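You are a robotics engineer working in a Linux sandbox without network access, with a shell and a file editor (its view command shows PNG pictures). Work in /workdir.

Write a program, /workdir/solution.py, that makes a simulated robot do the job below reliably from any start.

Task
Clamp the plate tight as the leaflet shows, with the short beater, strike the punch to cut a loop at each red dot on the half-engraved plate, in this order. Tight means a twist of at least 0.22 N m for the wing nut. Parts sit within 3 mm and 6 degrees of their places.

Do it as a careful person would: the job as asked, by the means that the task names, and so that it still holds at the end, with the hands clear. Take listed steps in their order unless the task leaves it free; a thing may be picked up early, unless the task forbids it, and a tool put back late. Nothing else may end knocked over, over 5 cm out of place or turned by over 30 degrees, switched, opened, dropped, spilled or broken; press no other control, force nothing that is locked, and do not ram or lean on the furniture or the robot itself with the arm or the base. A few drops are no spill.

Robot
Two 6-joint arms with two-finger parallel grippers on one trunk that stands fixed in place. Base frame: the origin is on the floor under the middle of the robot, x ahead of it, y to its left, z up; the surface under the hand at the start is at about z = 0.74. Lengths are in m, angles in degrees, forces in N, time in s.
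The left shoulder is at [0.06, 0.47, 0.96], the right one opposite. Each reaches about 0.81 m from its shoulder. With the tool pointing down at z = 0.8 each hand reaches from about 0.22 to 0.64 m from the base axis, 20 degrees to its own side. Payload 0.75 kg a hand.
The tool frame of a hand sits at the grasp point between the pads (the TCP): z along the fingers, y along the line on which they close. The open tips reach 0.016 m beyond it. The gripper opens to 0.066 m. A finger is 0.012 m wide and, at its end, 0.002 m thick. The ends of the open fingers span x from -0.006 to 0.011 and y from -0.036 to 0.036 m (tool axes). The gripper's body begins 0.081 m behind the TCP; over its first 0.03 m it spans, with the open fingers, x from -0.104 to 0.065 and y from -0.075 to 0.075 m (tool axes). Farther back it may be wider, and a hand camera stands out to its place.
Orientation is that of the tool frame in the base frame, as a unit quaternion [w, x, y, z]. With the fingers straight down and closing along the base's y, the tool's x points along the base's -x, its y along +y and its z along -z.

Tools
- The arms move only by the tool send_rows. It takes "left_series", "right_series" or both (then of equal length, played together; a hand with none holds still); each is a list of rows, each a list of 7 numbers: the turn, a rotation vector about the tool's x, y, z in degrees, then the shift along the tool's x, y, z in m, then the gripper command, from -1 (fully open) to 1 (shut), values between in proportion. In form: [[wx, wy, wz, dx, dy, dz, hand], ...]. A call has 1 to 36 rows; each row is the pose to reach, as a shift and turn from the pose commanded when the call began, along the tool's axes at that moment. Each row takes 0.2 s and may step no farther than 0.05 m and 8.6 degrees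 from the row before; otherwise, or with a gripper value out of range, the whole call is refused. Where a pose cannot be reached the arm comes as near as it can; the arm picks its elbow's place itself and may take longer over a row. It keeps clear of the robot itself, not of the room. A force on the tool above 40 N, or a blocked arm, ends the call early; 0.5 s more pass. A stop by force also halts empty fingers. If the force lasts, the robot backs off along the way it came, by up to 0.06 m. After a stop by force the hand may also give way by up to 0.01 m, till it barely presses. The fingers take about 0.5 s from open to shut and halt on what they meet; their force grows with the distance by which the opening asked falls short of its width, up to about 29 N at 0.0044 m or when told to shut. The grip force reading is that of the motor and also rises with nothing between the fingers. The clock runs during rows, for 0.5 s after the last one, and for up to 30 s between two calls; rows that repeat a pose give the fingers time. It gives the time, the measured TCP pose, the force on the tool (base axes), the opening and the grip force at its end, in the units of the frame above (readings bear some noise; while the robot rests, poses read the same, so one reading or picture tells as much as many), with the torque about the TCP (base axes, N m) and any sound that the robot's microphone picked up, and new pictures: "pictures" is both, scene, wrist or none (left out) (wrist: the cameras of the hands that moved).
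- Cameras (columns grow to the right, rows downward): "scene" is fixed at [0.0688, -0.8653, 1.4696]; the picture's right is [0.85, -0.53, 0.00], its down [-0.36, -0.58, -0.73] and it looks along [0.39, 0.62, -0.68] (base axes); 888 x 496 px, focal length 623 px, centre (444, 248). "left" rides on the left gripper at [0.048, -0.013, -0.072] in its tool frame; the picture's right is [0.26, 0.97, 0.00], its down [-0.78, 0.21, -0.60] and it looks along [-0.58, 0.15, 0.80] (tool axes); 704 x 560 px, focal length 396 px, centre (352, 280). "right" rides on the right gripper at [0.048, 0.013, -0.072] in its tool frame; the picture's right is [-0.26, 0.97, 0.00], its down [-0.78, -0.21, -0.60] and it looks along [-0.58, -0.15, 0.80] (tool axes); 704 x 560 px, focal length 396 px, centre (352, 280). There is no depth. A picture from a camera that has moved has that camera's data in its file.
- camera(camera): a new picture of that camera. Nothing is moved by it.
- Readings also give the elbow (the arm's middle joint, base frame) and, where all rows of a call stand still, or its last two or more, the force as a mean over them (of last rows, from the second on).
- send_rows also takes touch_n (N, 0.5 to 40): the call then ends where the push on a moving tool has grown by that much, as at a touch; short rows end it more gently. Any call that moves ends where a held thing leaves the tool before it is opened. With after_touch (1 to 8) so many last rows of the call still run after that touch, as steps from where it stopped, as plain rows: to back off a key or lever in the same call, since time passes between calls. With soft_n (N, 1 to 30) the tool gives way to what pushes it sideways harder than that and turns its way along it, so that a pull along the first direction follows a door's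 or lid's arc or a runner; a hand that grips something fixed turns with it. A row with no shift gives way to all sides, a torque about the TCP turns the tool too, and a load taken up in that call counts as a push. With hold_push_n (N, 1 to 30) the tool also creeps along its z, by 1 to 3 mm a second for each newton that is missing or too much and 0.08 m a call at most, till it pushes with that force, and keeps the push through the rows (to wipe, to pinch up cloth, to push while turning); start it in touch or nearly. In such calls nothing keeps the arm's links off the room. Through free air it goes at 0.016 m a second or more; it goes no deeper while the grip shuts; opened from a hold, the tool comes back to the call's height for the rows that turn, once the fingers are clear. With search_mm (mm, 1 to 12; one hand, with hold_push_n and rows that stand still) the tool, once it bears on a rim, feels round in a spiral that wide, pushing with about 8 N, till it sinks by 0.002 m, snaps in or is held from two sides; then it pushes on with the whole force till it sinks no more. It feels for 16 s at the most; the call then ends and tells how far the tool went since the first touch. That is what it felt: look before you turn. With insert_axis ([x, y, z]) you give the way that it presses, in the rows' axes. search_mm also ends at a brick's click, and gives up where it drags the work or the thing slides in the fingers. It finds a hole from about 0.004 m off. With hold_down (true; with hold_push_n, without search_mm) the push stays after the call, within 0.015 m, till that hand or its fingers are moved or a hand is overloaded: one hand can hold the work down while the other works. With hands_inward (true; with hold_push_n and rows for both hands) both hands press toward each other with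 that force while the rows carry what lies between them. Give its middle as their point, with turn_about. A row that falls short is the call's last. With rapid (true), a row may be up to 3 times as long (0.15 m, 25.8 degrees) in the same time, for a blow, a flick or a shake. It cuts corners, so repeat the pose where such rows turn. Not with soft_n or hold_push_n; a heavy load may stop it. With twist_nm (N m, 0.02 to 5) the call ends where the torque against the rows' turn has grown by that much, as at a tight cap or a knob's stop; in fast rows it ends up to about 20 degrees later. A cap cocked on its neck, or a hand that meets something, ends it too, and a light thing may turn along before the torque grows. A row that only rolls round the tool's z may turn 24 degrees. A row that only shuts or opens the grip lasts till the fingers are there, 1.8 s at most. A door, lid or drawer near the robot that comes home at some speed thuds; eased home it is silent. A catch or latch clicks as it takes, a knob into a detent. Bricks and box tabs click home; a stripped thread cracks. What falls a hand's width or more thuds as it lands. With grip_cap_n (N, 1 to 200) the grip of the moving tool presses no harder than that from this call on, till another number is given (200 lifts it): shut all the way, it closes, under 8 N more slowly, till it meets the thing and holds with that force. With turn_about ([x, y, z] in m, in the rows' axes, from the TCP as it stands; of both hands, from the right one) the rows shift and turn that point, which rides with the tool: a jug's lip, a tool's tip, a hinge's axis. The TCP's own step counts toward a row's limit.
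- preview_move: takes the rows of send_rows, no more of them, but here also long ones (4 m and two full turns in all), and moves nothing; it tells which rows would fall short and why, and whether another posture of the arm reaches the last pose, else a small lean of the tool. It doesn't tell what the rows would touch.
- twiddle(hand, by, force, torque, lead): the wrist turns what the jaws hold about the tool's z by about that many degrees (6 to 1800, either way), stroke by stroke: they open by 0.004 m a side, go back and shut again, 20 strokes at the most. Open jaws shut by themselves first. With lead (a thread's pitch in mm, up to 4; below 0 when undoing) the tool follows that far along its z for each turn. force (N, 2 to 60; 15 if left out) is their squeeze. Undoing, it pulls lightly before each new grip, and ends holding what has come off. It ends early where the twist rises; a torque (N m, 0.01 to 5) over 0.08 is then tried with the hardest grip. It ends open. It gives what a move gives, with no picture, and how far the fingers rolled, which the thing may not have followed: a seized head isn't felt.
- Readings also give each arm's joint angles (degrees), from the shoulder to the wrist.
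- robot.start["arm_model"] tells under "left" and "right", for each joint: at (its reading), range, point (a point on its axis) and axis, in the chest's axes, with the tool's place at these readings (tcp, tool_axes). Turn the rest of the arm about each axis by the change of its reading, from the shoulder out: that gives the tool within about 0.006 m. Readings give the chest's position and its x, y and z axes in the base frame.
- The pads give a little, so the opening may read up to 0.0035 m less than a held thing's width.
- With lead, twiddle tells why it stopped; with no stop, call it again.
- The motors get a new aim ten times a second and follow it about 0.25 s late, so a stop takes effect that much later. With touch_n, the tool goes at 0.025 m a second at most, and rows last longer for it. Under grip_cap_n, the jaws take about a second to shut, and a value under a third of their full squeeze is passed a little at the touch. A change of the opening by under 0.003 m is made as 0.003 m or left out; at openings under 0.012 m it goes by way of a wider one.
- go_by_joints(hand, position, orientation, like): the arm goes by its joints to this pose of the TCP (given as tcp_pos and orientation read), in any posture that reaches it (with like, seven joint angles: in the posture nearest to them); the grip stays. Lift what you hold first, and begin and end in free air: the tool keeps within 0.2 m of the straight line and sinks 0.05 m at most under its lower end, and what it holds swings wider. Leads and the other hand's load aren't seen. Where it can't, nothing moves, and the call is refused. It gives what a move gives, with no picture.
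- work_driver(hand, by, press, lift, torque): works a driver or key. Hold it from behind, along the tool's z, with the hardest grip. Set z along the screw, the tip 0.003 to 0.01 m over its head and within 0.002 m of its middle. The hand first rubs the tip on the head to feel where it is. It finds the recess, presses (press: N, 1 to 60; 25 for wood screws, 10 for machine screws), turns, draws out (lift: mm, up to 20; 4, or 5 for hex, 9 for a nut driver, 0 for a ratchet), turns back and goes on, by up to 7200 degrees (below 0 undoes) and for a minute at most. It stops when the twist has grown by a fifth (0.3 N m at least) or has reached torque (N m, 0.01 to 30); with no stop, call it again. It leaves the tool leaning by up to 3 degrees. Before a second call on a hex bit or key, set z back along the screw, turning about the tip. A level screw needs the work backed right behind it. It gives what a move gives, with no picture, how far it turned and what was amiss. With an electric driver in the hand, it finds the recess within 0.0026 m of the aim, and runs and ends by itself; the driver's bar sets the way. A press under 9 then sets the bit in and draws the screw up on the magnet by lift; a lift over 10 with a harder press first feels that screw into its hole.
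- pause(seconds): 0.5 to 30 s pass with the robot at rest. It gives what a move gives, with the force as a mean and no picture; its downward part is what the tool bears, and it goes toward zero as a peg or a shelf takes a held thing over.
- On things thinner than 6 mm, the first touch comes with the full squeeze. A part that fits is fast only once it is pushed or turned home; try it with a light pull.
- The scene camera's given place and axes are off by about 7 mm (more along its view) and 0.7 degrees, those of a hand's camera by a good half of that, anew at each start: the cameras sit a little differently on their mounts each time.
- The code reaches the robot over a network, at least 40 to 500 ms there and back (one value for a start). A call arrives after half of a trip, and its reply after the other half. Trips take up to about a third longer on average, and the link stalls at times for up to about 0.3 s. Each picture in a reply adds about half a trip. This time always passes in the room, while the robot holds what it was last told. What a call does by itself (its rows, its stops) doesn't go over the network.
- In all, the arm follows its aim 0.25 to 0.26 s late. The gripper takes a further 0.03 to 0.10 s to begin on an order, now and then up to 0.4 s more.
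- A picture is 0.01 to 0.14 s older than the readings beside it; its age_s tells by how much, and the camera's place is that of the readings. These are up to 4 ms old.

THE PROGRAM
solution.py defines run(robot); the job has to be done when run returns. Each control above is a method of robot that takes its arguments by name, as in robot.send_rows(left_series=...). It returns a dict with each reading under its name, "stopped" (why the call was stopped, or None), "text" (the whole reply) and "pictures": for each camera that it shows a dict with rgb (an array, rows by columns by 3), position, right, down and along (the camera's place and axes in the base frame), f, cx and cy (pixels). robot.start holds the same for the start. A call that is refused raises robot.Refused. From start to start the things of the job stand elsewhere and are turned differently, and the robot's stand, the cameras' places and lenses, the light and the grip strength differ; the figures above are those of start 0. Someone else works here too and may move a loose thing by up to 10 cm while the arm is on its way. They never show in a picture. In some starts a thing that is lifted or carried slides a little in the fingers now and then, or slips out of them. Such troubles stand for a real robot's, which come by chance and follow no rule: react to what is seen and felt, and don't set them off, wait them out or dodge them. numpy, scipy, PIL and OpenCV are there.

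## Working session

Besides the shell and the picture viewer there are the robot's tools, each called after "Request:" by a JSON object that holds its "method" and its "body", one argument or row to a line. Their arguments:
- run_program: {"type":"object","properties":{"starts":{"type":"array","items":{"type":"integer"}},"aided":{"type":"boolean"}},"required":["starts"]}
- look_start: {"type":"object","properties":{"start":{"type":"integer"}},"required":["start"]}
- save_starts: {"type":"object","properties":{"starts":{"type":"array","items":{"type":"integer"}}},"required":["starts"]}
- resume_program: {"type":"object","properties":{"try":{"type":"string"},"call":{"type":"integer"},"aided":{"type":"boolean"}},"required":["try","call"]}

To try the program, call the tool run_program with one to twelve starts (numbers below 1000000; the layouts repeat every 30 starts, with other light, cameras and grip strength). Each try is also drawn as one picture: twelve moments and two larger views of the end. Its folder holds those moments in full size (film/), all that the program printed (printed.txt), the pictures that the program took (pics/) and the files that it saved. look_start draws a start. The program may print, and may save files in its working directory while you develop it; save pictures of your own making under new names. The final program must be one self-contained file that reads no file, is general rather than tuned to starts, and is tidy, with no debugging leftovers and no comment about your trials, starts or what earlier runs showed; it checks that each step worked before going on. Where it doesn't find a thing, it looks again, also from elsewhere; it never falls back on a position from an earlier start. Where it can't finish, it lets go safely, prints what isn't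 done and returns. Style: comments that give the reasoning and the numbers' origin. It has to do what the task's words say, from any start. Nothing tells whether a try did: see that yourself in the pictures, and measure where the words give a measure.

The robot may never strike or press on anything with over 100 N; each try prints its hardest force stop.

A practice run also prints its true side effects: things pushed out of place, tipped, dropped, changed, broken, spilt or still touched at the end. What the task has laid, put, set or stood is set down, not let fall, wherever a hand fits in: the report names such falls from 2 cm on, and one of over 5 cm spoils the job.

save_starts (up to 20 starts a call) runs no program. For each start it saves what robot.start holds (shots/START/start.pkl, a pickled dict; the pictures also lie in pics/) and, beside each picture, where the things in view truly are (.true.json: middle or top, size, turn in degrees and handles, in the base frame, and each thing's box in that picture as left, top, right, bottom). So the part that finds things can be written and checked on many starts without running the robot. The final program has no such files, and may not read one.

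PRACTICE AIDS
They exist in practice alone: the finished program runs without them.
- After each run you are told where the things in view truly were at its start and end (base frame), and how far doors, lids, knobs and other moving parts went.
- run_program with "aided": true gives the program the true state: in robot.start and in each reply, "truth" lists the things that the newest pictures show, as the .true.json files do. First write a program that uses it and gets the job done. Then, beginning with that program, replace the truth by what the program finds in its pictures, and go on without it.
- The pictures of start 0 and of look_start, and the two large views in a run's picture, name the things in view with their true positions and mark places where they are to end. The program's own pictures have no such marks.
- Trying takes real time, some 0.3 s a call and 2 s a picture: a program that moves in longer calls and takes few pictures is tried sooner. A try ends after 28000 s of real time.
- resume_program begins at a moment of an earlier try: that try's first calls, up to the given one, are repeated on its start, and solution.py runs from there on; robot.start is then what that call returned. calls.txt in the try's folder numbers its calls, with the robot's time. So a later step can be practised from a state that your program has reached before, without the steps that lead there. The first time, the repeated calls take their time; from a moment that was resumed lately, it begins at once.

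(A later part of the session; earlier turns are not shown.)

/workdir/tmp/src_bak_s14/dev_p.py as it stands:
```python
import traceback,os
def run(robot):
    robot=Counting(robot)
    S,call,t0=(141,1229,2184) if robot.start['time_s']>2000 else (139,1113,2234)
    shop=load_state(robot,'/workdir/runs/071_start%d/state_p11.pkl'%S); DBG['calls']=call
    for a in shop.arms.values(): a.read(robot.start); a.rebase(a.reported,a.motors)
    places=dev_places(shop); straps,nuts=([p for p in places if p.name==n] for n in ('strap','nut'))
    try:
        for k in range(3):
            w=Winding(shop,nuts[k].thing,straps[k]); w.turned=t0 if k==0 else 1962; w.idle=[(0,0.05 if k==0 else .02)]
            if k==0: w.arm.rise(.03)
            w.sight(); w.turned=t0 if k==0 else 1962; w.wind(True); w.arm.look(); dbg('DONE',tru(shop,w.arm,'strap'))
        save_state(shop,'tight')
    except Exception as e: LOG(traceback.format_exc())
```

```bash
cd /workdir && cat src/60_plan.py
```

```text
# ----------------------------------------------------------------------------------------------
# Planning. The far side of the block is at the very end of both arms' reach, so the way a part
# is taken decides whether it can be put there; where no grip suits both ends it is set down and
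# taken anew.
# ----------------------------------------------------------------------------------------------

def disc(radius):
    return cv2.getStructuringElement(cv2.MORPH_ELLIPSE, (2 * radius + 1, 2 * radius + 1))


class Terrain:
    """The height of all that stands on the table, by the millimetre.

    What is above it can also be reached from straight above, so one test covers the way in too.
    """
    CORNER, SIZE = np.array([0.1, -0.85]), np.array([900, 1700])

    def __init__(self, things, aim=2):
        """`aim`: mm by which the hand may be off when it is lined up with care; else that is 7."""
        height = np.full(self.SIZE, TABLE, np.float32)
        for shape, T in [(TRUNK, np.eye(4))] + things:
            for solid in shape.solids:
                cells = (apply(T, solid.corners)[:, :2] - self.CORNER) / MM
                low, high = (np.clip(c, 0, self.SIZE).astype(int) for c in (cells.min(0), cells.max(0) + 2))
                x, y = np.mgrid[low[0]:high[0], low[1]:high[1]] * MM + self.CORNER[:, None, None]
                top = solid.roof(T, x, y)
                if shape.hollow:
                    inside = np.hypot(x - T[0, 3], y - T[1, 3]) < shape.hollow[0] * MM
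                    top[inside] = T[2, 3] + shape.hollow[1] * MM
                patch = height[low[0]:high[0], low[1]:high[1]]
                np.maximum(patch, top, out=patch)
        self.tight, self.wide = cv2.dilate(height, disc(aim)), cv2.dilate(height, disc(7))

    def gap(self, heights, T, points):
        """For each pose, how far the lowest of these points is above the ground under it."""
        gaps = []
        for first in range(0, len(T), 500):
            P = apply(T[first:first + 500].astype(np.float32), points.astype(np.float32))
            i, j = (np.clip((P[..., k] - self.CORNER[k]) / MM + 0.5, 0, self.SIZE[k] - 1).astype(int)
                    for k in (0, 1))
            gaps.append((P[..., 2] - heights[i, j]).min(-1))
        return np.concatenate(gaps) if gaps else np.zeros(0)


FINGER_SKIN = cover(FINGER, 5 * MM)
BODY_SKIN = np.concatenate([cover(solid, 14 * MM) for solid in HAND_BODY])


def finger_points(*openings):
    return np.concatenate([apply(T, FINGER_SKIN) for opening in openings for T in both_fingers(opening)])


def pose_costs(side, T, terrain, openings, load, lift=0.04):
    """How awkward each tool pose is: about 0 with room all round, infinite if it cannot be had."""
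    flat = T.reshape(-1, 4, 4)
    costs = np.full(len(flat), np.inf)
    # At full stretch a degree of shoulder or elbow is worth under a millimetre, which `posture` makes up for.
    spare = np.array([0, -1.3, 4, 0, 0, 0])
    room = joint_room(ik(side, flat) + spare)
    k = np.flatnonzero(room > 1.5)
    room = np.minimum(room[k], joint_room(ik(side, shift(lift * EZ) @ flat[k]) + spare) + 1)
    k, room = k[room > 1.5], room[room > 1.5]
    fingers = finger_points(*openings)
    corners = np.concatenate([solid.corners for solid in HAND_BODY])
    for heights, points, least in ((terrain.tight, corners, 2), (terrain.tight, fingers, 0.4),
                                   (terrain.wide, BODY_SKIN, 2)):
        gap = terrain.gap(heights, flat[k], points)
        k, room, gap = (a[gap > least * MM] for a in (k, room, gap))
    costs[k] = (2 * np.exp(-room / 7) + np.exp(-gap / (6 * MM))
                + 0.8 * (terrain.gap(terrain.wide, flat[k], fingers) < 0)
                + (2.5 * np.maximum(0.5 - lifting_reserve(side, ik(side, flat[k]), load), 0)) ** 2)
    return costs.reshape(T.shape[:-2])


def pinch(point, yaw, pitch, depth):
    """Tool pose that has `point` (mm) between the pads, `depth` mm beyond the TCP."""
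    return shift(np.array(point) * MM) @ pointing(yaw, pitch) @ shift(-PAD_X, 0, -depth * MM)


def settling(shape, lean=0, rest=np.eye(4)):
    """A part that is put down leaning about x rocks on its lowest edge into a rest: both poses."""
    put, settled = resting(shape, turn(0, lean) @ rest), resting(shape, rest)
    edge = shape.corners[apply(put, shape.corners)[:, 2] < 0.1 * MM].mean(0)
    return put, shift(apply(put - settled, edge[None])[0] * [1, 1, 0]) @ settled


class Kind:
    """How a sort of part is handled.

    `grips`: (tool pose in the part's frame, cost); `width`: what the fingers span in them;
    `alike`: turns that leave it looking the same; `rests`: the ways to put it on the table;
    `play`: mm and degrees by which it may sit off the grip, along and about the tool's axes.
    """

    def __init__(self, name, shape, mass, width, grips, alike, rests=None, play=((3, 1, 3), (2, 6, 2))):
        self.name, self.shape, self.mass, self.width = name, shape, mass, width * MM
        self.grips, self.grip_costs = (np.array(column) for column in zip(*grips))
        self.alike, self.rests = np.reshape(alike, (-1, 4, 4)), rests or [settling(shape)]
        self.play, self.held_shape = play, shape
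        self.wide = min(self.width + 14 * MM, MAX_OPENING)      # opening on the way to it
        self.loose = self.width + 5 * MM                        # opening that lets it go
        self.exact = True

    def rough(self, pose, roll, opening):
        """Grips for a part that no hand can take squarely: the open fingers straddle it askew,
        and turn it as they shut. That is good enough to bring it nearer."""
        foot = shift(*apply(pose, self.shape.middle[None])[0, :2], apply(pose, self.shape.corners)[:, 2].min())
        lying = inv(foot) @ pose
        outward = heading(pos(pose) - SHOULDER[nearest_side(pos(pose))])
        yaw, pitch, along, aside, z = np.array(list(itertools.product(
            outward + np.arange(-90, 90, 5), PITCHES[4:], range(-15, 6, 5), range(-8, 9, 4), (5, 6.5, 9, 10.5)))).T
        grips = (turn(2, yaw) @ shift(along * MM, aside * MM, z * MM) @ pointing(0, pitch) @ turn(2, roll)
                 @ shift(-PAD_X, 0, -15 * MM))
        square = np.unique((lying @ self.alike[:, None] @ self.grips)[..., :3, 1].reshape(-1, 3).round(2), axis=0)
        askew = np.degrees(np.arccos(np.minimum(abs(square @ grips[:, :3, 1].T).max(0), 1)))
        grips = inv(lying) @ grips
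        costs = steep(pitch) + (askew / 45) ** 2 + (along / 12) ** 2 + abs(aside) / 12 + (z - 5) / 3
        # The part has to lie between the middles of the pads.
        skin = np.concatenate([cover(solid, 5 * MM) for solid in self.shape.solids])
        between = abs(apply(inv(grips), skin)[..., ::2] - (PAD_X, 6 * MM)).max(-1) < 6 * MM
        keep = between.sum(1) >= 4
        rough = Kind(self.name, self.shape, self.mass, 8, zip(grips[keep], costs[keep]), np.eye(4), [(lying, lying)])
        rough.wide, rough.loose, rough.exact = opening, MAX_OPENING, False
        return rough


SMALL_PARTS = ("post", "strap", "nut")
ROUND = turn(2, np.arange(0, 360, 7.5))
HALF_TURN = turn(2, [0, 180])
PITCHES = (-40, -30, -20, -10, 0, 10, 20, 30, 38, 44, 48, 52, 56, 60)


def steep(pitch):
    """A steep hand is the stiffest. Tipped backward, its camera looks straight down and misses the foot."""
    return (pitch / 55) ** 2 + np.maximum(-pitch, 0) / 25


KINDS = {kind.name: kind for kind in (
    Kind("anvil", ANVIL, 0.28, 50, [(pinch((0, 0, z), 0, p, 10), steep(p) + (z - 13) / 4)
                                    for p in PITCHES for z in (13, 14.5, 16)], ROUND),
    Kind("ring", RING, 0.1, 17.5, [(pinch((0, 63.2, 12.5), yaw, p, 11), 3 * steep(p))
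                                   for p in PITCHES[1:] for yaw in (0, 180)], ROUND),
    Kind("plate", PLATE, 0.35, 4, [(turn(2, a) @ shift(0, 82 * MM, 20 * MM) @ turn(0, -lean) @ pinch((0, 0, 0), yaw, p, 8),
                                    3 * steep(p) + abs(lean - 12) / 15)
                                   for a in range(0, 360, 6) for p in (-20, 0, 20) for yaw in (0, 180)
                                   for lean in (4, 12)], np.eye(4),
         play=((0.7, 0.7, 0.05), (0.1, 0.1, 1))),   # only a short arc of its rim is seen in the hand
    Kind("post", POST, 0.08, 18, [(pinch((0, 0, z), 0, p, d), steep(p) + (z - 27) / 20 + (d - 6) / 12)
                                  for p in PITCHES for z, d in ((27, 6), (33, 9), (36, 12))],
         [ROUND, about(POST.middle, turn(0, 180)) @ ROUND]),
    Kind("strap", STRAP, 0.05, 18, [(pinch((x, 0, z), 0, p, 11), steep(p) + (x / 25) ** 2 + (z - 7) / 5)
                                    for p in PITCHES for x in (-26, -18, -9, 0, 9, 18) for z in (7, 8.5)], HALF_TURN),
    Kind("nut", NUT, 0.03, 41, [(pinch((0, 0, 18), 90, p, d), (d - 7) / 8)
                                for p in range(-180, 180, 5) for d in (7, 13, 15)], HALF_TURN,
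         [settling(NUT, a) for a in (0, 20, -20, 28, -28)] + 2 * [settling(NUT, 0, turn(0, 110))]),
)}


class Station:
    """A place where a part is taken or put: for each arm and grip, the best way to hold it there."""

    def __init__(self, kind, poses, terrain, openings, slack=None):
        """`poses`: the part's poses that will do; `slack`: what each costs beyond the rest."""
        self.poses = (np.reshape(poses, (-1, 1, 4, 4)) @ kind.alike).reshape(-1, 4, 4)
        tools = self.poses[None] @ kind.grips[:, None]
        costs = np.array([pose_costs(side, tools, terrain, openings, kind.mass) for side in SIDES])
        costs += 0.5 * (angle_between(tools[..., :3, 2], -EZ) / 55) ** 2
        if slack is not None:
            costs += np.repeat(slack, len(kind.alike))
        self.choice, self.costs = costs.argmin(-1), costs.min(-1)
        self.least = (self.costs + kind.grip_costs).min()
        self.settle = None                      # on the table: how the part moves once it is let go


class Move:
    """One arm takes a part at one pose and puts it at another, in one grip."""

    def __init__(self, kind, first, second):
        costs = first.costs + second.costs + kind.grip_costs
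        best = np.unravel_index(np.argmin(costs), costs.shape)
        self.cost, self.side, self.grip = costs[best], SIDES[best[0]], kind.grips[best[1]]
        self.start, self.end = first.poses[first.choice[best]], second.poses[second.choice[best]]
        self.kind, self.settle = kind, second.settle


def parking_stations(kind, terrain, block, rng):
    """Random free patches of the table, each as a place to put a part and a place to take it from."""
    room = int(kind.shape.radius / MM) + 16     # a finger still fits beside its neighbours
    patch = disc(room) > 0
    for _ in range(20000):
        spot = rng.uniform((worktop(block)[0, 0] + room * MM, -0.48), (0.6, 0.45))
        if rng.random() < 0.4:
            spot[1] = rng.normal(0, 0.12)       # both arms reach the middle
        i, j = ((spot - terrain.CORNER) / MM).astype(int)
        heights = terrain.tight[i - room:i + room + 1, j - room:j + room + 1]
        if heights.shape == patch.shape and heights[patch].max() < TABLE + MM:
            site = shift(*spot, TABLE) @ turn(2, rng.uniform(0, 360))
            put, settled = site @ np.array(kind.rests[rng.integers(len(kind.rests))])
            station = Station(kind, put, terrain, (kind.width, kind.loose))
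            station.settle, station.settled = settled @ inv(put), settled
            if np.isfinite(station.least):
                yield station


REGRASP = 2.5                                   # cost of setting a part down on the way


def plan_move(kind, start, goal, terrain, block, rng):
    """The first move of the cheapest chain that brings a part from one station to another."""
    best = Move(kind, start, goal)
    cost, stops = best.cost, []
    for put in parking_stations(kind, terrain, block, rng):
        if cost < start.least + goal.least + REGRASP + 0.03 * len(stops) or len(stops) >= 250:
            break
        put.again = Station(kind, put.settled, terrain, (kind.width, kind.wide))
        put.reach, put.rest = Move(kind, start, put), Move(kind, put.again, goal).cost + REGRASP
        chains = [(put, put.rest)]
        for other in stops:
            chains += [(a, (a.again.costs + b.costs + kind.grip_costs).min() + REGRASP + b.rest)
                       for a, b in ((put, other), (other, put))]
        for first, rest in chains:
            if first.reach.cost + rest < cost:
                best, cost = first.reach, first.reach.cost + rest
        stops.append(put)
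    best.total, best.searched = cost, len(stops)
    return best if np.isfinite(cost) else None


def plan_fetch(kind, pose, terrain, with_part, block, rng):
    """A move that brings a part to a patch where a hand has it easy; in a rough grip if need be."""
    # The wider the fingers, the surer a rough grip; but the block or the leaflet may leave no room for them.
    # Rolled a little, the hand lifts one side of its body over the block's edge.
    ways = (kind.rough(pose, roll, opening * MM) for roll in (0, 22, -22) for opening in (66, 52, 42, 34))
    # A nut on its side is too low for that; its wings slip under the fingers.
    askew = kind.name in SMALL_PARTS and not (kind.name == "nut" and pose[2, 2] < 0.9)
    for way in itertools.chain([kind], ways if askew else ()):
        start = Station(way, pose, terrain if way.exact else with_part, (way.width, way.wide)[not way.exact:])
        if start.least < (4 if way.exact else np.inf):
            break
    else:
        return None
    if not way.exact:                           # only the best few grips are tried at the patches
        keep = np.argsort((start.costs + way.grip_costs).min(0))[:12]
        way.grips, way.grip_costs = way.grips[keep], way.grip_costs[keep]
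        start = Station(way, pose, with_part, (way.wide,))
    moves = []
    for put in itertools.islice(parking_stations(way, terrain, block, rng), 80):
        move = Move(way, start, put)
        reach = np.linalg.norm((pos(move.end) - SHOULDER[move.side])[:2])
        move.cost += (3 * np.linalg.norm(pos(move.end) - pos(pose)) + 20 * max(reach - 0.5, 0)
                      + abs(heading((move.end @ inv(pose))[:3, 0])) / 200)
        moves.append(move)
    best = min(moves, key=lambda move: move.cost, default=None)
    return best if best and np.isfinite(best.cost) else None


RAKE_OPENING = 6 * MM                           # a narrow gap between the fingers keeps the part in the middle


def plan_rake(kind, pose, terrain, block, rng):
    """For a part that no grip suits: a way to sweep it nearer, or out from behind the block, with the
    fingers as low as they can go. Random sweeps are tried, and then more and more like the best."""
    corners, fingers = apply(pose, kind.shape.corners), finger_points(RAKE_OPENING)
    top, alone = corners[:, 2].max(), Terrain([(kind.shape, pose)], 0)
    crest = corners[corners[:, 2] > top - 6 * MM].mean(0)

    def judge(side, tries):
        veer, swing, pitch, roll, back, aside, length = tries.T
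        # Frames under the crest, with x along the way that the part is to go.
        frames = shift(*crest[:2], TABLE) @ turn(2, heading(SHOULDER[side] - crest) + veer)
        tools = frames @ shift(-back, aside, 0) @ pointing(180 + swing - veer, pitch) @ turn(2, roll) @ shift(-FINGER_END)
        k = np.flatnonzero(joint_room(ik(side, shift(5 * MM * EZ) @ tools)) > -3)
        frames, ways = frames[k], length[k, None] * frames[k, :3, 0]
        path = shift(np.linspace(0, ways, 5)) @ tools[k]
        # The fingers pass 1.5 mm over all else, but may press on the part with 2 mm of overtravel.
        room = [terrain.gap(terrain.tight, T, fingers) - 1.5 * MM for T in path]
        path = shift(0, 0, -np.min(room + [alone.gap(alone.tight, path[0], fingers) + 2 * MM], 0)) @ path
        # The fingers have to come down below the crest on both sides of its line.
        x, y, z = np.moveaxis(apply(inv(frames) @ path[0], fingers[fingers[:, 2] > -20 * MM]), -1, 0)
        bites = [np.where(abs(y - line) < 3 * MM, top - TABLE - z, 0) for line in (5 * MM, -5 * MM)]
        bite = np.minimum(*np.max(bites, -1))
        idle = -np.where(np.maximum(*bites) > 0, x, -1).max(-1) - 8 * MM
        # A finger's tapering side pushes the part ahead as well, by about 0.4 of the way, till it is past the tip.
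        ahead, drift = unit(path[0, :, :3, 2] * [1, 1, 0]), 0.4 * abs(np.sin(np.radians(swing - veer)))[k]
        past = ((pos(path[0] @ shift(FINGER_END)) - crest) * ahead).sum(-1)
        travel = np.minimum(length[k] - np.maximum(idle, 0), np.maximum(past, 0) / (drift + 0.05))
        moves = travel[:, None] * (frames[:, :3, 0] + drift[:, None] * ahead)
        places = crest + np.array([0 * moves, moves])
        remote = (np.linalg.norm(places - SHOULDER[side], axis=-1)
                  - 0.5 * np.minimum(np.linalg.norm(places - pos(block), axis=-1), 0.23))
        gain = remote[0] - remote[1]
        # The part needs bare table to move on.
        free = np.min([terrain.gap(terrain.tight, shift(s * moves + MM * EZ) @ pose, kind.shape.corners[::3])
                       for s in (0.33, 0.66, 1)], 0) > 0
        good = np.flatnonzero((bite > 0) & (idle < 0.02) & free)
        costs = (pose_costs(side, path[:, good], terrain, (RAKE_OPENING,), 0, 0.02).max(0, initial=0)
                 + (5 * np.exp(-bite / (7 * MM)) + 4 * np.exp(-gain / 0.03) + (roll[k] / 100) ** 2 + 3 * length[k])[good])
        return [SimpleNamespace(cost=cost, side=side, recipe=tries[k[i]], tool=path[0, i], way=ways[i], move=moves[i],
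                                opening=RAKE_OPENING, bite=bite[i], gain=gain[i])
                for i, cost in zip(good, costs) if np.isfinite(cost)]

    low, high = np.array([(-100, -40, 15, -75, 0, -0.025, 0.03), (100, 40, 60, 75, 0.035, 0.025, 0.09)])
    best = [sweep for side in SIDES for sweep in judge(side, rng.uniform(low, high, (20000, 7)))]
    for spread in (0.12, 0.08, 0.05, 0.03, 0.02, 0.01):
        best = sorted(best, key=lambda sweep: sweep.cost)[:12]
        best += [sweep for old in best
                 for sweep in judge(old.side, np.clip(rng.normal(old.recipe, spread * (high - low), (100, 7)), low, high))]
    useful = [sweep for sweep in best if sweep.bite > 4 * MM and sweep.gain > 0.015]
    return min(useful, key=lambda sweep: sweep.cost, default=None)


def plan_topple(pose, terrain, rng):
    """For a strap on its edge: the shut fingers press on its top, by 3 mm of overtravel, and draw it over."""
    middle, sweeps = apply(pose, STRAP.middle[None])[0], []
    yaw, pitch, along = rng.uniform((-180, 0, -0.02), (180, 55, 0.02), (1500, 3)).T
    tools = shift(middle + 6 * MM * EZ + along[:, None] * pose[:3, 0]) @ pointing(yaw, pitch) @ shift(-FINGER_END)
    for side, way in itertools.product(SIDES, np.outer([0.024, -0.024], unit(pose[:3, 2] * [1, 1, 0]))):
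        if terrain.gap(terrain.tight, shift(0.8 * way + 3 * MM * EZ) @ pose[None], STRAP.corners)[0] > 0:
            costs = pose_costs(side, np.array([tools, shift(way) @ tools]), terrain, (0,), 0, 0.02).max(0)
            # Drawn towards the wrist, the fingers are dragged and do not dig in.
            costs += steep(pitch) + 20 * abs(along) + 20 * tools[:, :3, 2] @ way
            sweeps.append(SimpleNamespace(cost=costs.min(), side=side, tool=tools[costs.argmin()], way=way,
                                          move=0.6 * way, opening=0))
    return min((sweep for sweep in sweeps if np.isfinite(sweep.cost)), key=lambda sweep: sweep.cost, default=None)
```

```bash
cd /workdir && cat src/78_build.py && cat src/dev_p.py
```

```text
# ----------------------------------------------------------------------------------------------
# Putting the clamp together
# ----------------------------------------------------------------------------------------------

def get_clear(shop, trouble):
    """After a stop or a slip: lifts the hands that are down at work. Gives the things that are missing."""
    note("trouble:", trouble)
    dbg("TROUBLE", trouble)
    dropped = [trouble.thing] if isinstance(trouble, Moved) else []
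    for arm in shop.arms.values():
        with contextlib.suppress(Lost, Stopped):
            arm.send([arm.command] * 3)         # the fingers get time to shut on nothing
        if arm.hold and not arm.hold.firm:
            dropped.append(arm.hold.thing)
            arm.hold.thing.pose = arm.hold.pose
            arm.hold, arm.load = None, 0.0
            dbg("dropped", dropped[-1], arm.look(), pos(dropped[-1].pose), tru(shop, arm, dropped[-1].name))
        if arm.tool[2, 3] < TABLE + 0.2 and arm is not shop.waiting:
            with contextlib.suppress(Lost, Stopped):
                arm.rise(0.04)
    return dropped


def recover(shop, thing, trouble, place=None):
    """Gets back to empty hands, and to knowing where a thing is. It may have got into its place after all."""
    for attempt in range(3):
        get_clear(shop, trouble)
        try:
            for arm in shop.arms.values():
                if arm.hold:
                    put_back(arm.hold)
            if place and np.linalg.norm((thing.middle - pos(shop.block @ place.pose))[:2]) < 0.02:
                last, poses = thing.pose, shop.block @ place.pose @ KINDS[thing.name].alike
                thing.pose = poses[np.argmin(angle_between(poses[:, :3, 0], last[:3, 0]))]
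                with contextlib.suppress(Lost):
                    return place.claim(thing, inspect(shop, shop.nearest_arm(thing.middle), thing, 3, False))
            return shop.find_again(thing)
        except (Lost, Stopped) as again:
            trouble = again
    raise Failed(f"trouble with a {thing.name}: {trouble}")


def start_station(shop, thing, terrain):
    kind = KINDS[thing.name]
    return Station(kind, thing.pose, terrain, (kind.width, kind.wide))


def fetch(shop, thing):
    """Brings a part that no grip suits to an easier spot or rest, or else a part that is in its way."""
    neighbours = [t for t in shop.things if t.name in SMALL_PARTS and not t.placed and t is not thing]
    for part in [thing] + [t for t in neighbours if np.linalg.norm(t.middle - thing.middle) < 0.12]:
        kind, terrain = KINDS[part.name], shop.terrain(part)
        sweep = part.name == "strap" and abs(part.pose[2, 2]) < 0.5 and plan_topple(part.pose, terrain, shop.rng)
        move = not sweep and plan_fetch(kind, part.pose, terrain, shop.terrain(), shop.block, shop.rng)
        sweep = sweep or not move and plan_rake(kind, part.pose, terrain, shop.block, shop.rng)
        if move or sweep:
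            if move: dbg("fetch", part, move.kind.exact, move.side, move.cost, pos(move.start), pos(move.end))
            else: dbg("rake", part, sweep.side, sweep.cost, pos(part.pose) * 1e3, sweep.way * 1e3, angle_between(sweep.tool[:3, 2], -EZ), (pos(sweep.tool @ shift(FINGER_END))[2] - TABLE) * 1e3)
            try:
                if sweep:
                    rake(shop, part, sweep)
                elif hold := take(shop, part, move):
                    set_down(hold, move.end, move.settle)
            except (Lost, Stopped) as trouble:
                recover(shop, part, trouble)
            return True
    return False


def fetch_early(shop, places):
    """Fetches the parts that the finished clamp would shut off, while the block is still bare."""
    clamp = [(KINDS[place.name].shape, shop.block @ place.pose) for place in places]
    for thing in [t for t in shop.things if t.name in SMALL_PARTS]:
        for attempt in range(8):
            if start_station(shop, thing, Terrain(shop.standing(thing) + clamp)).least < 3 or not fetch(shop, thing):
                break


def goal_station(shop, place, thing):
    kind, (poses, slack) = KINDS[place.name], place.choices()
    for aim in (1, 0):                          # parts are put by sight, and may brush a stud if need be
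        goal = Station(kind, shop.block @ poses, Terrain(shop.standing(thing), aim), (kind.width, kind.loose), slack)
        if np.isfinite(goal.least):
            return goal
    raise Failed(f"no hand reaches the place of a {place.name}")


def fit_part(shop, place):
    """Brings a part into its place and sees that it sits there."""
    kind = KINDS[place.name]
    spare = [t for t in shop.things if t.name == place.name and not t.placed]
    goal = goal_station(shop, place, spare[0])
    starts = [start_station(shop, t, shop.terrain(t)) for t in spare]
    thing = spare[np.argmin([min(Move(kind, start, goal).cost, start.least + 10) for start in starts])]
    for attempt in range(14):
        try:
            terrain = shop.terrain(thing)
            start = start_station(shop, thing, terrain)
            move = np.isfinite(start.least) and plan_move(kind, start, goal_station(shop, place, thing), terrain, shop.block, shop.rng)
            if not move:
                if not fetch(shop, thing):
                    shop.find_again(thing)      # it may not lie quite as it seemed
                continue
            dbg("plan", thing, move.side, move.settle is None, move.cost, move.total, move.searched,
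                int(angle_between((move.start @ move.grip)[:3, 2], -EZ)), int(angle_between((move.end @ move.grip)[:3, 2], -EZ)))
            hold = take(shop, thing, move)
            if hold and move.settle is not None:
                set_down(hold, move.end, move.settle)
            elif hold:
                end = inv(shop.block) @ move.end
                insert(hold, end, place.entry + place.pose[2, 3] - end[2, 3])
                thing.pose = shift(0, 0, place.pose[2, 3] - end[2, 3]) @ move.end
                place.claim(thing, inspect(shop, hold.arm, thing, 0.8 if place.entry else 3))
        except (Lost, Stopped) as trouble:
            recover(shop, thing, trouble, place)
        if thing.placed:
            return
    raise Failed(f"a {place.name} could not be brought into its place")

import traceback,os
def run(robot):
    try:
        robot=Counting(robot)
        shop=load_state(robot,'/workdir/runs/071_start143/state_p5.pkl')
        for a in shop.arms.values(): a.read(robot.start); a.rebase(a.reported,a.motors); a.open_to(0)
        places=dev_places(shop)
        t=min(shop.named('strap'),key=lambda t:np.linalg.norm(t.middle-[.328,-.2,.746])) 
        dbg('straps',[s.middle for s in shop.named('strap')])
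        import sys
        tr=[x['centre'] for x in robot.start.get('truth',[]) if 'strap' in x['name']]
        left=[shop.block@np.array([41.6e-3,-206.4e-3,0,1]),shop.block@np.array([122.6e-3,-210.4e-3,0,1])]
        t=max(shop.named('strap'),key=lambda t:min(np.linalg.norm(t.middle[:2]-l[:2]) for l in left))
        t.pose=shift(.40,-.05,.86)
        shop.find_again(t); dbg('found',t.middle,t.pose[2,:3])
        for k in range(4):
            if abs(t.pose[2,2])>.5: break
            fetch(shop,t); dbg('now',t.middle,t.pose[2,:3],tru(shop,shop.arms['left'],'strap'))
    except Exception: LOG(traceback.format_exc()); raise
```

```bash
cd /workdir && cat src/75_handle.py
```

```text
# ----------------------------------------------------------------------------------------------
# Taking and putting. The hand's camera sees both the part and its place, so what is corrected
# is the gap between the two, in which the arm's own errors cancel.
# ----------------------------------------------------------------------------------------------

def imagined(arm, tool, opening):
    """The view that a hand's camera would have from a tool pose; only its geometry is of use."""
    view = copy.copy(arm.view)
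    view.tool, view.camera, view.opening = tool, tool @ arm.mount, opening
    return view


def lookout(shop, arm, thing, tool, terrain):
    """A posture a little back from and over a tool pose, with a good view of a thing."""
    best, best_score = None, -np.inf
    opening = arm.opening if arm.hold else MAX_OPENING
    skin = hand_skin(arm, opening)
    others, top = shop.solids(thing.middle, thing), apply(thing.pose, thing.shape.corners)[:, 2].max()
    # A hand that lies nearly level with its camera underneath has to bow to see the table.
    for bow in (0, 25, 45):
        for back, up in itertools.product((0, 0.025, 0.05, 0.08), (0.02, 0.04, 0.07, 0.1, 0.13)):
            q = posture(arm.side, shift(up * EZ) @ tool @ shift(0, 0, -back) @ turn(1, bow), ik(arm.side, tool))
            T = fk(arm.side, q)
            # The hand stays above the thing's top, in case it has been moved under it.
            if terrain.gap(terrain.wide, T[None], skin)[0] > 4 * MM and apply(T, skin)[:, 2].min() > top + 3 * MM:
                view = imagined(arm, T, opening)
                points = apply(thing.pose, outline(view, thing.shape, thing.pose, 12)[0])
                score = (view.inside(view.project(points), 15) & ~view.hidden(points, others)).mean() - 2 * (back + up)
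                if score > best_score:
                    best, best_score = q, score
        if best_score > 0.4:
            break
    if best is None:
        raise Failed(f"there is no room to look at the {thing.name}")
    return best


def refit(shop, views, thing, stray=6, reaches=(22, 14, 8, 5, 3, 3)):
    """Fits a thing that stands on a level top to new views of it."""
    spin = 0.01 if thing.round else stray
    lean = 3 if thing.name == "punch" else 0.5  # it has that much play in its stand
    return fit_shape(views, thing.shape, thing.pose, freedom([stray, stray, 1.5], [lean, lean, spin]),
                     reaches, shop.solids(thing.middle, thing))


class Hold:
    """A thing in a hand. `grip` is the tool's pose in the thing's frame."""

    def __init__(self, shop, arm, thing, kind, grip):
        self.shop, self.arm, self.thing, self.kind, self.grip = shop, arm, thing, kind, grip
        self.skin = np.concatenate([cover(solid, 8 * MM) for solid in thing.shape.solids])
        self.origin, self.taken = thing.pose, arm.tool      # where it was taken, and the hand's pose then
        self.settled = grip                     # the grip since the thing was last seen to shift

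    @property
    def pose(self):
        return self.arm.tool @ inv(self.grip)

    @property
    def load(self):
        """Points of the thing in the tool's frame."""
        return apply(inv(self.grip), self.skin)

    @property
    def firm(self):
        """Whether the thing still keeps the fingers apart; the pads give by up to 3.5 mm."""
        return self.arm.opening > self.kind.width * 0.6 - 2 * MM

    def check(self):
        if not self.firm:
            raise Lost(f"the {self.thing.name} is not in the hand")

    def measure(self, view, pivots=(4, 8, 12, 17, 22)):
        """Sees how the thing sits in the fingers: it can slide along the pads and pivot between them.

        Every picture shows it from the same side, so the fits start from the same grip; one after
        the other they would creep along the line of sight.
        """
        self.check()
        starts = itertools.chain(
            [view.tool @ inv(self.settled), view.tool @ inv(self.grip)],
            (view.tool @ turn(1, sign * a) @ inv(self.grip) for a in pivots for sign in (-1, 1)),
            (shift(-slide * MM * EZ) @ view.tool @ inv(self.grip) for slide in (5, 10)))
        # The fit turns the thing about its own origin, so the pivot between the pads is moved there.
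        A = np.eye(6)
        A[:3, 3:] = np.cross(np.eye(3), pos(view.tool - view.tool @ inv(self.grip))).T
        prior, fits = A.T @ freedom(*self.kind.play, view.tool) @ A, []
        for start in starts:
            fits.append(fit_shape([view], self.kind.held_shape, start, prior, (24, 16, 10, 6, 4, 3, 3)))
            if fits[-1].match > 0.7:
                break
        # Only a clearly better fit is believed over the one that stays near the last grip.
        fit = max(fits, key=lambda fit: fit.match + 0.15 * (fit is fits[0]))
        if fit.match > 0.45:
            self.grip = inv(fit.pose) @ view.tool
            if fit is not fits[0]:
                self.settled = self.grip
        return fit

    def carry(self, pose):
        """Takes the thing to a pose in free air."""
        goal = posture(self.arm.side, pose @ self.grip, self.arm.q, pos(inv(self.grip)))
        self.shop.travel(self.arm, goal)
        self.check()

    def line_up(self, pose, height, tolerance=0.6 * MM):
        return self.arm.line_up(pose @ self.grip, height, pos(inv(self.grip)), tolerance)

    def above(self, pose):
        """How far the thing is over a pose, where the fingers hold it."""
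        return self.arm.tool[2, 3] - (pose @ self.grip)[2, 3]

    def release(self, rise=0.04):
        arm = self.arm
        self.thing.pose = self.pose
        arm.load = 0.0
        arm.relax()
        arm.set_grip(self.kind.loose)
        arm.hold = None
        arm.rise(rise)


def approach(shop, arm, thing, tool, opening, views=()):
    """Brings a hand just over a tool pose at a thing, after a last look at it. Gives that pose as it
    has to be now, or None if the thing is so far off that the plan is upset."""
    terrain = shop.terrain()
    arm.open_to(MAX_OPENING)
    shop.travel(arm, lookout(shop, arm, thing, tool, terrain), terrain)
    view = arm.look()
    fit = refit(shop, [view, *views], thing)
    dbg("take", thing, view, fit)
    if fit.match < 0.45:
        raise Moved(thing)
    change, thing.pose = fit.pose @ inv(thing.pose), fit.pose
    if np.linalg.norm(pos(change @ tool) - pos(tool)) > 7 * MM or abs(heading(change[:3, 0])) > 8:
        return None
    tool = change @ tool
    above, hover = shift(0.03 * EZ) @ tool, arm.dipped(posture(arm.side, tool, arm.q), -7 * MM)
    arm.open_to(opening)
    arm.follow(arm.line(arm.tool, above) + arm.line(above, fk(arm.side, hover)), 0.012)
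    return tool


def take(shop, thing, move, lift=0.03, views=()):
    """Takes a thing as planned. If it does not lie as the plan had it, this gives None."""
    arm, kind = shop.arms[move.side], move.kind
    thing.pose = move.start
    tool = approach(shop, arm, thing, move.start @ move.grip, kind.wide, views)
    if tool is None:
        return None
    # Where the fingers' ends have to be just over the ground, they feel for it.
    ground = shop.terrain(thing)
    gap = ground.gap(ground.tight, tool[None], finger_points(kind.width))[0]
    for attempt in range(3):
        arm.descend(arm.line_up(tool, 7 * MM, tolerance=1.2 * MM), (gap + 2 * MM) * (gap < 3 * MM))
        miss = np.linalg.norm(pos(arm.tool) - pos(tool) + EZ * gap * (gap < 3 * MM))
        dbg("at", untwist(arm.tool @ inv(tool))[3:] * 57, (pos(arm.tool) - pos(tool)) * 1e3, gap * 1e3)
        if miss < (3 + attempt) * MM:
            break
    else:
        raise Lost(f"the fingers do not get round the {thing.name}")
    arm.set_grip(0)
    arm.hold = Hold(shop, arm, thing, kind, inv(thing.pose) @ arm.tool)
    dbg("width", arm.opening)
    arm.hold.check()
    arm.load = kind.mass
    arm.rise(lift, 0.01)
    dbg("lifted", thing, gravity_torque(arm.side, arm.q, arm.load)[1], gravity_torque(arm.side, arm.q, 0)[1], (arm.motors - arm.command_q)[1:3], arm.force)
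    arm.hold.check()
    return arm.hold


def rake(shop, thing, sweep):
    """Sweeps a part along the table with the fingers; it may turn or tumble on the way."""
    arm = shop.arms[sweep.side]
    tool = approach(shop, arm, thing, sweep.tool, sweep.opening)
    if tool is not None:
        arm.descend(arm.line_up(tool, 7 * MM, tolerance=1.5 * MM))
        dbg("hooked", (pos(arm.tool) - pos(tool)) * 1e3, arm.force, arm.look())
        arm.ease(arm.line(tool, shift(sweep.way) @ tool, 0.01), 0.005)
        dbg("raked", (pos(arm.tool) - pos(tool) - sweep.way) * 1e3, arm.force, arm.look())
        arm.rise(0.04)
        thing.pose = shift(sweep.move) @ thing.pose
        shop.find_again(thing)


def set_down(hold, pose, settle=np.eye(4)):
    """Puts a thing down on a level top; `settle` is how it will move once it is let go."""
    arm, thing = hold.arm, hold.thing
    hold.carry(shift(0.02 * EZ) @ pose)
    if hold.kind.exact:
        view = arm.look()
        fit = hold.measure(view)
        dbg("held", hold.thing, view, fit)
    arm.descend(hold.line_up(pose, 8 * MM, 3 * MM), 2.5 * MM)
    dbg("down", hold.above(pose) * 1e3)
    hold.release()
    thing.pose = shift((pos(thing.pose) - pos(pose)) * [1, 1, 0]) @ settle @ pose
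    if not hold.kind.exact:
        hold.shop.find_again(thing)


def put_back(hold):
    """Puts a thing down with the hand as it took it, however it may have turned in the fingers since."""
    pose = hold.taken @ inv(hold.grip)
    low, ground = (apply(T, hold.thing.shape.corners)[:, 2].min() for T in (pose, hold.origin))
    set_down(hold, shift(max(ground - low, 0) * EZ) @ pose)


def align(hold, goal, entry):
    """Brings a thing just over its place (block frame) by sight. Gives that place as this arm sees it,
    and the posture in which the thing enters it."""
    shop, arm, thing = hold.shop, hold.arm, hold.thing
    site, spread = shop.block, inv(freedom([2.5] * 3, [0.5] * 3))
    hold.carry(shift((entry + 0.03) * EZ) @ site @ goal)
    for k in range(4):
        view = arm.look()
        held = hold.measure(view)
        others = shop.solids(hold.pose[:3, 3], thing, block=False) + [(s, hold.pose) for s in thing.shape.solids]
        fit = fit_shape([view], BLOCK_CLOSE, site, inv(spread), (12, 8, 5, 3, 3), others)
        if fit.match > 0.45:
            site, spread = fit.pose, inv(fit.information)
        spread = spread + inv(freedom([0.4] * 3, [0.1] * 3))
        before = arm.q
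        landing = hold.line_up(shift(max(entry - MM, 0) * EZ) @ site @ goal, (7 if entry else 11) * MM)
        dbg("align", thing, view, held, fit, pos(inv(shop.block) @ site) * 1e3, pos(inv(hold.grip)) * 1e3)
        if k and abs(arm.q - before).max() < 0.6:
            break
    return site @ goal, landing


def press_to(hold, seat, depth):
    """Pushes a thing down till it is no more than `depth` over its seat, feeling round if it catches."""
    arm, radius = hold.arm, 1.5 * MM
    for _ in range(8):
        before = hold.above(seat)
        dbg("press", before * 1e3, depth * 1e3, hold.arm.force, (pos(hold.pose) - pos(seat))[:2] * 1e3)
        if before < depth or radius > 5 * MM:
            break
        arm.stir(radius)
        sunk = before - hold.above(seat)
        if sunk < 0.2 * MM:
            radius += MM
        elif hold.above(seat) > depth:          # it is on its way in, and the push is kept up
            arm.ease([arm.dipped(arm.aim, sunk + 0.5 * MM)], 0.003)
    return hold.above(seat) < depth


def insert(hold, goal, entry):
    """Puts a thing into its place; `entry` is the height over that at which it could catch on a rim."""
    arm = hold.arm
    # What the camera judges worst is how far away the thing is, so later tries are made nearer and farther.
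    for farther in np.array([0, 0, 1.5, -1.5, 3, -3]) * MM:
        ahead = inv(hold.shop.block)[:3, :3] @ unit(pos(hold.pose - arm.tool @ arm.mount) * [1, 1, 0])
        seat, landing = align(hold, shift(farther * ahead) @ goal, entry)
        # 5 mm of overtravel press with 5 to 15 N, depending on the arm's reach.
        arm.descend(landing, np.clip(entry, 2.5 * MM, 5 * MM))
        entered = not entry or press_to(hold, seat, max(entry - 2.8 * MM, 2.2 * MM))
        # A nut slides the last bit by itself; more pushing would only cock it in the fingers.
        enough = (4.2 if hold.thing.name == "nut" else 1.2) * MM
        while entry and entered and hold.above(seat) > enough:
            before = hold.above(seat)
            down = min(before + 3 * MM, 8 * MM)
            arm.drive(arm.q, arm.line(arm.tool, shift(0, 0, -down) @ arm.tool, 0.004), 0.003)
            entered = press_to(hold, seat, max(before - 2 * MM, 2.8 * MM, enough))
            if before < 3.5 * MM:
                break
        if entered:
            dbg("seat", hold.above(seat) * 1e3, arm.force)
            return hold.release()
        arm.rise(entry + 0.01 - hold.above(seat), 0.006)
        hold.settled = hold.grip
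        if angle_between(hold.grip[:3, 2], (inv(hold.origin) @ hold.taken)[:3, 2]) > 12:
            break                               # it has turned so far that a new grip is better
    raise Lost(f"the {hold.thing.name} does not go into its place")


# What else a strap or a nut can do on its stud: swing round, or sit cocked on the tip.
ON_A_STUD = [*turn(2, [20, -20, 40, -40, 60, -60, 90]),
             *(shift(6 * MM * EZ) @ turn(axis, a) for a in (15, -15, 30, -30) for axis in (0, 1))]


def inspect(shop, arm, thing, play, near=True):
    """Sees how a thing sits on the block, by fitting both to the same views; gives its pose there.

    `play`: mm by which its place lets it stray sideways; `near`: whether the hand is over it already.
    """
    arm.open_to(MAX_OPENING)
    pose, seen = thing.pose, 0
    prior = freedom([play, play, 3], [3, 3, 0.01 if thing.round else 5])
    for swing in [None] * near + [0, 60, -60]:
        for view in [arm.look()] if swing is None else shop.peek(arm, thing.middle, 0.2, swing, 10):
            site = fit_shape([view], BLOCK_CLOSE, shop.block, freedom([2] * 3, [0.4] * 3), (10, 7, 5, 3, 3),
                             shop.solids(thing.middle, block=False))
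            error = site.pose @ inv(shop.block) if site.match > 0.4 else np.eye(4)
            fits = []
            for guess in [np.eye(4)] + ON_A_STUD * (thing.name in ("strap", "nut") and not seen):
                fits.append(fit_shape([view], thing.shape, error @ pose @ guess, prior, (14, 9, 6, 4, 3, 3),
                                      shop.solids(thing.middle, thing)))
                if fits[-1].match > 0.65:
                    break
            fit = max(fits, key=lambda fit: fit.match + 0.1 * (fit is fits[0]))
            spread = np.sqrt(np.diag(inv(fit.information)))
            dbg("inspect", thing, view, fit, site, spread * ([1e3] * 3 + [57] * 3))
            if fit.match > 0.45:
                pose, prior, seen = inv(error) @ fit.pose, fit.information, seen + 1
                if spread[:3].max() < 1.1 * MM and spread[5] < np.radians(2):
                    thing.pose = pose
                    return inv(shop.block) @ pose
    if seen < 2:
        raise Lost(f"the {thing.name} is not seen in its place")
    thing.pose = pose
    return inv(shop.block) @ pose
```

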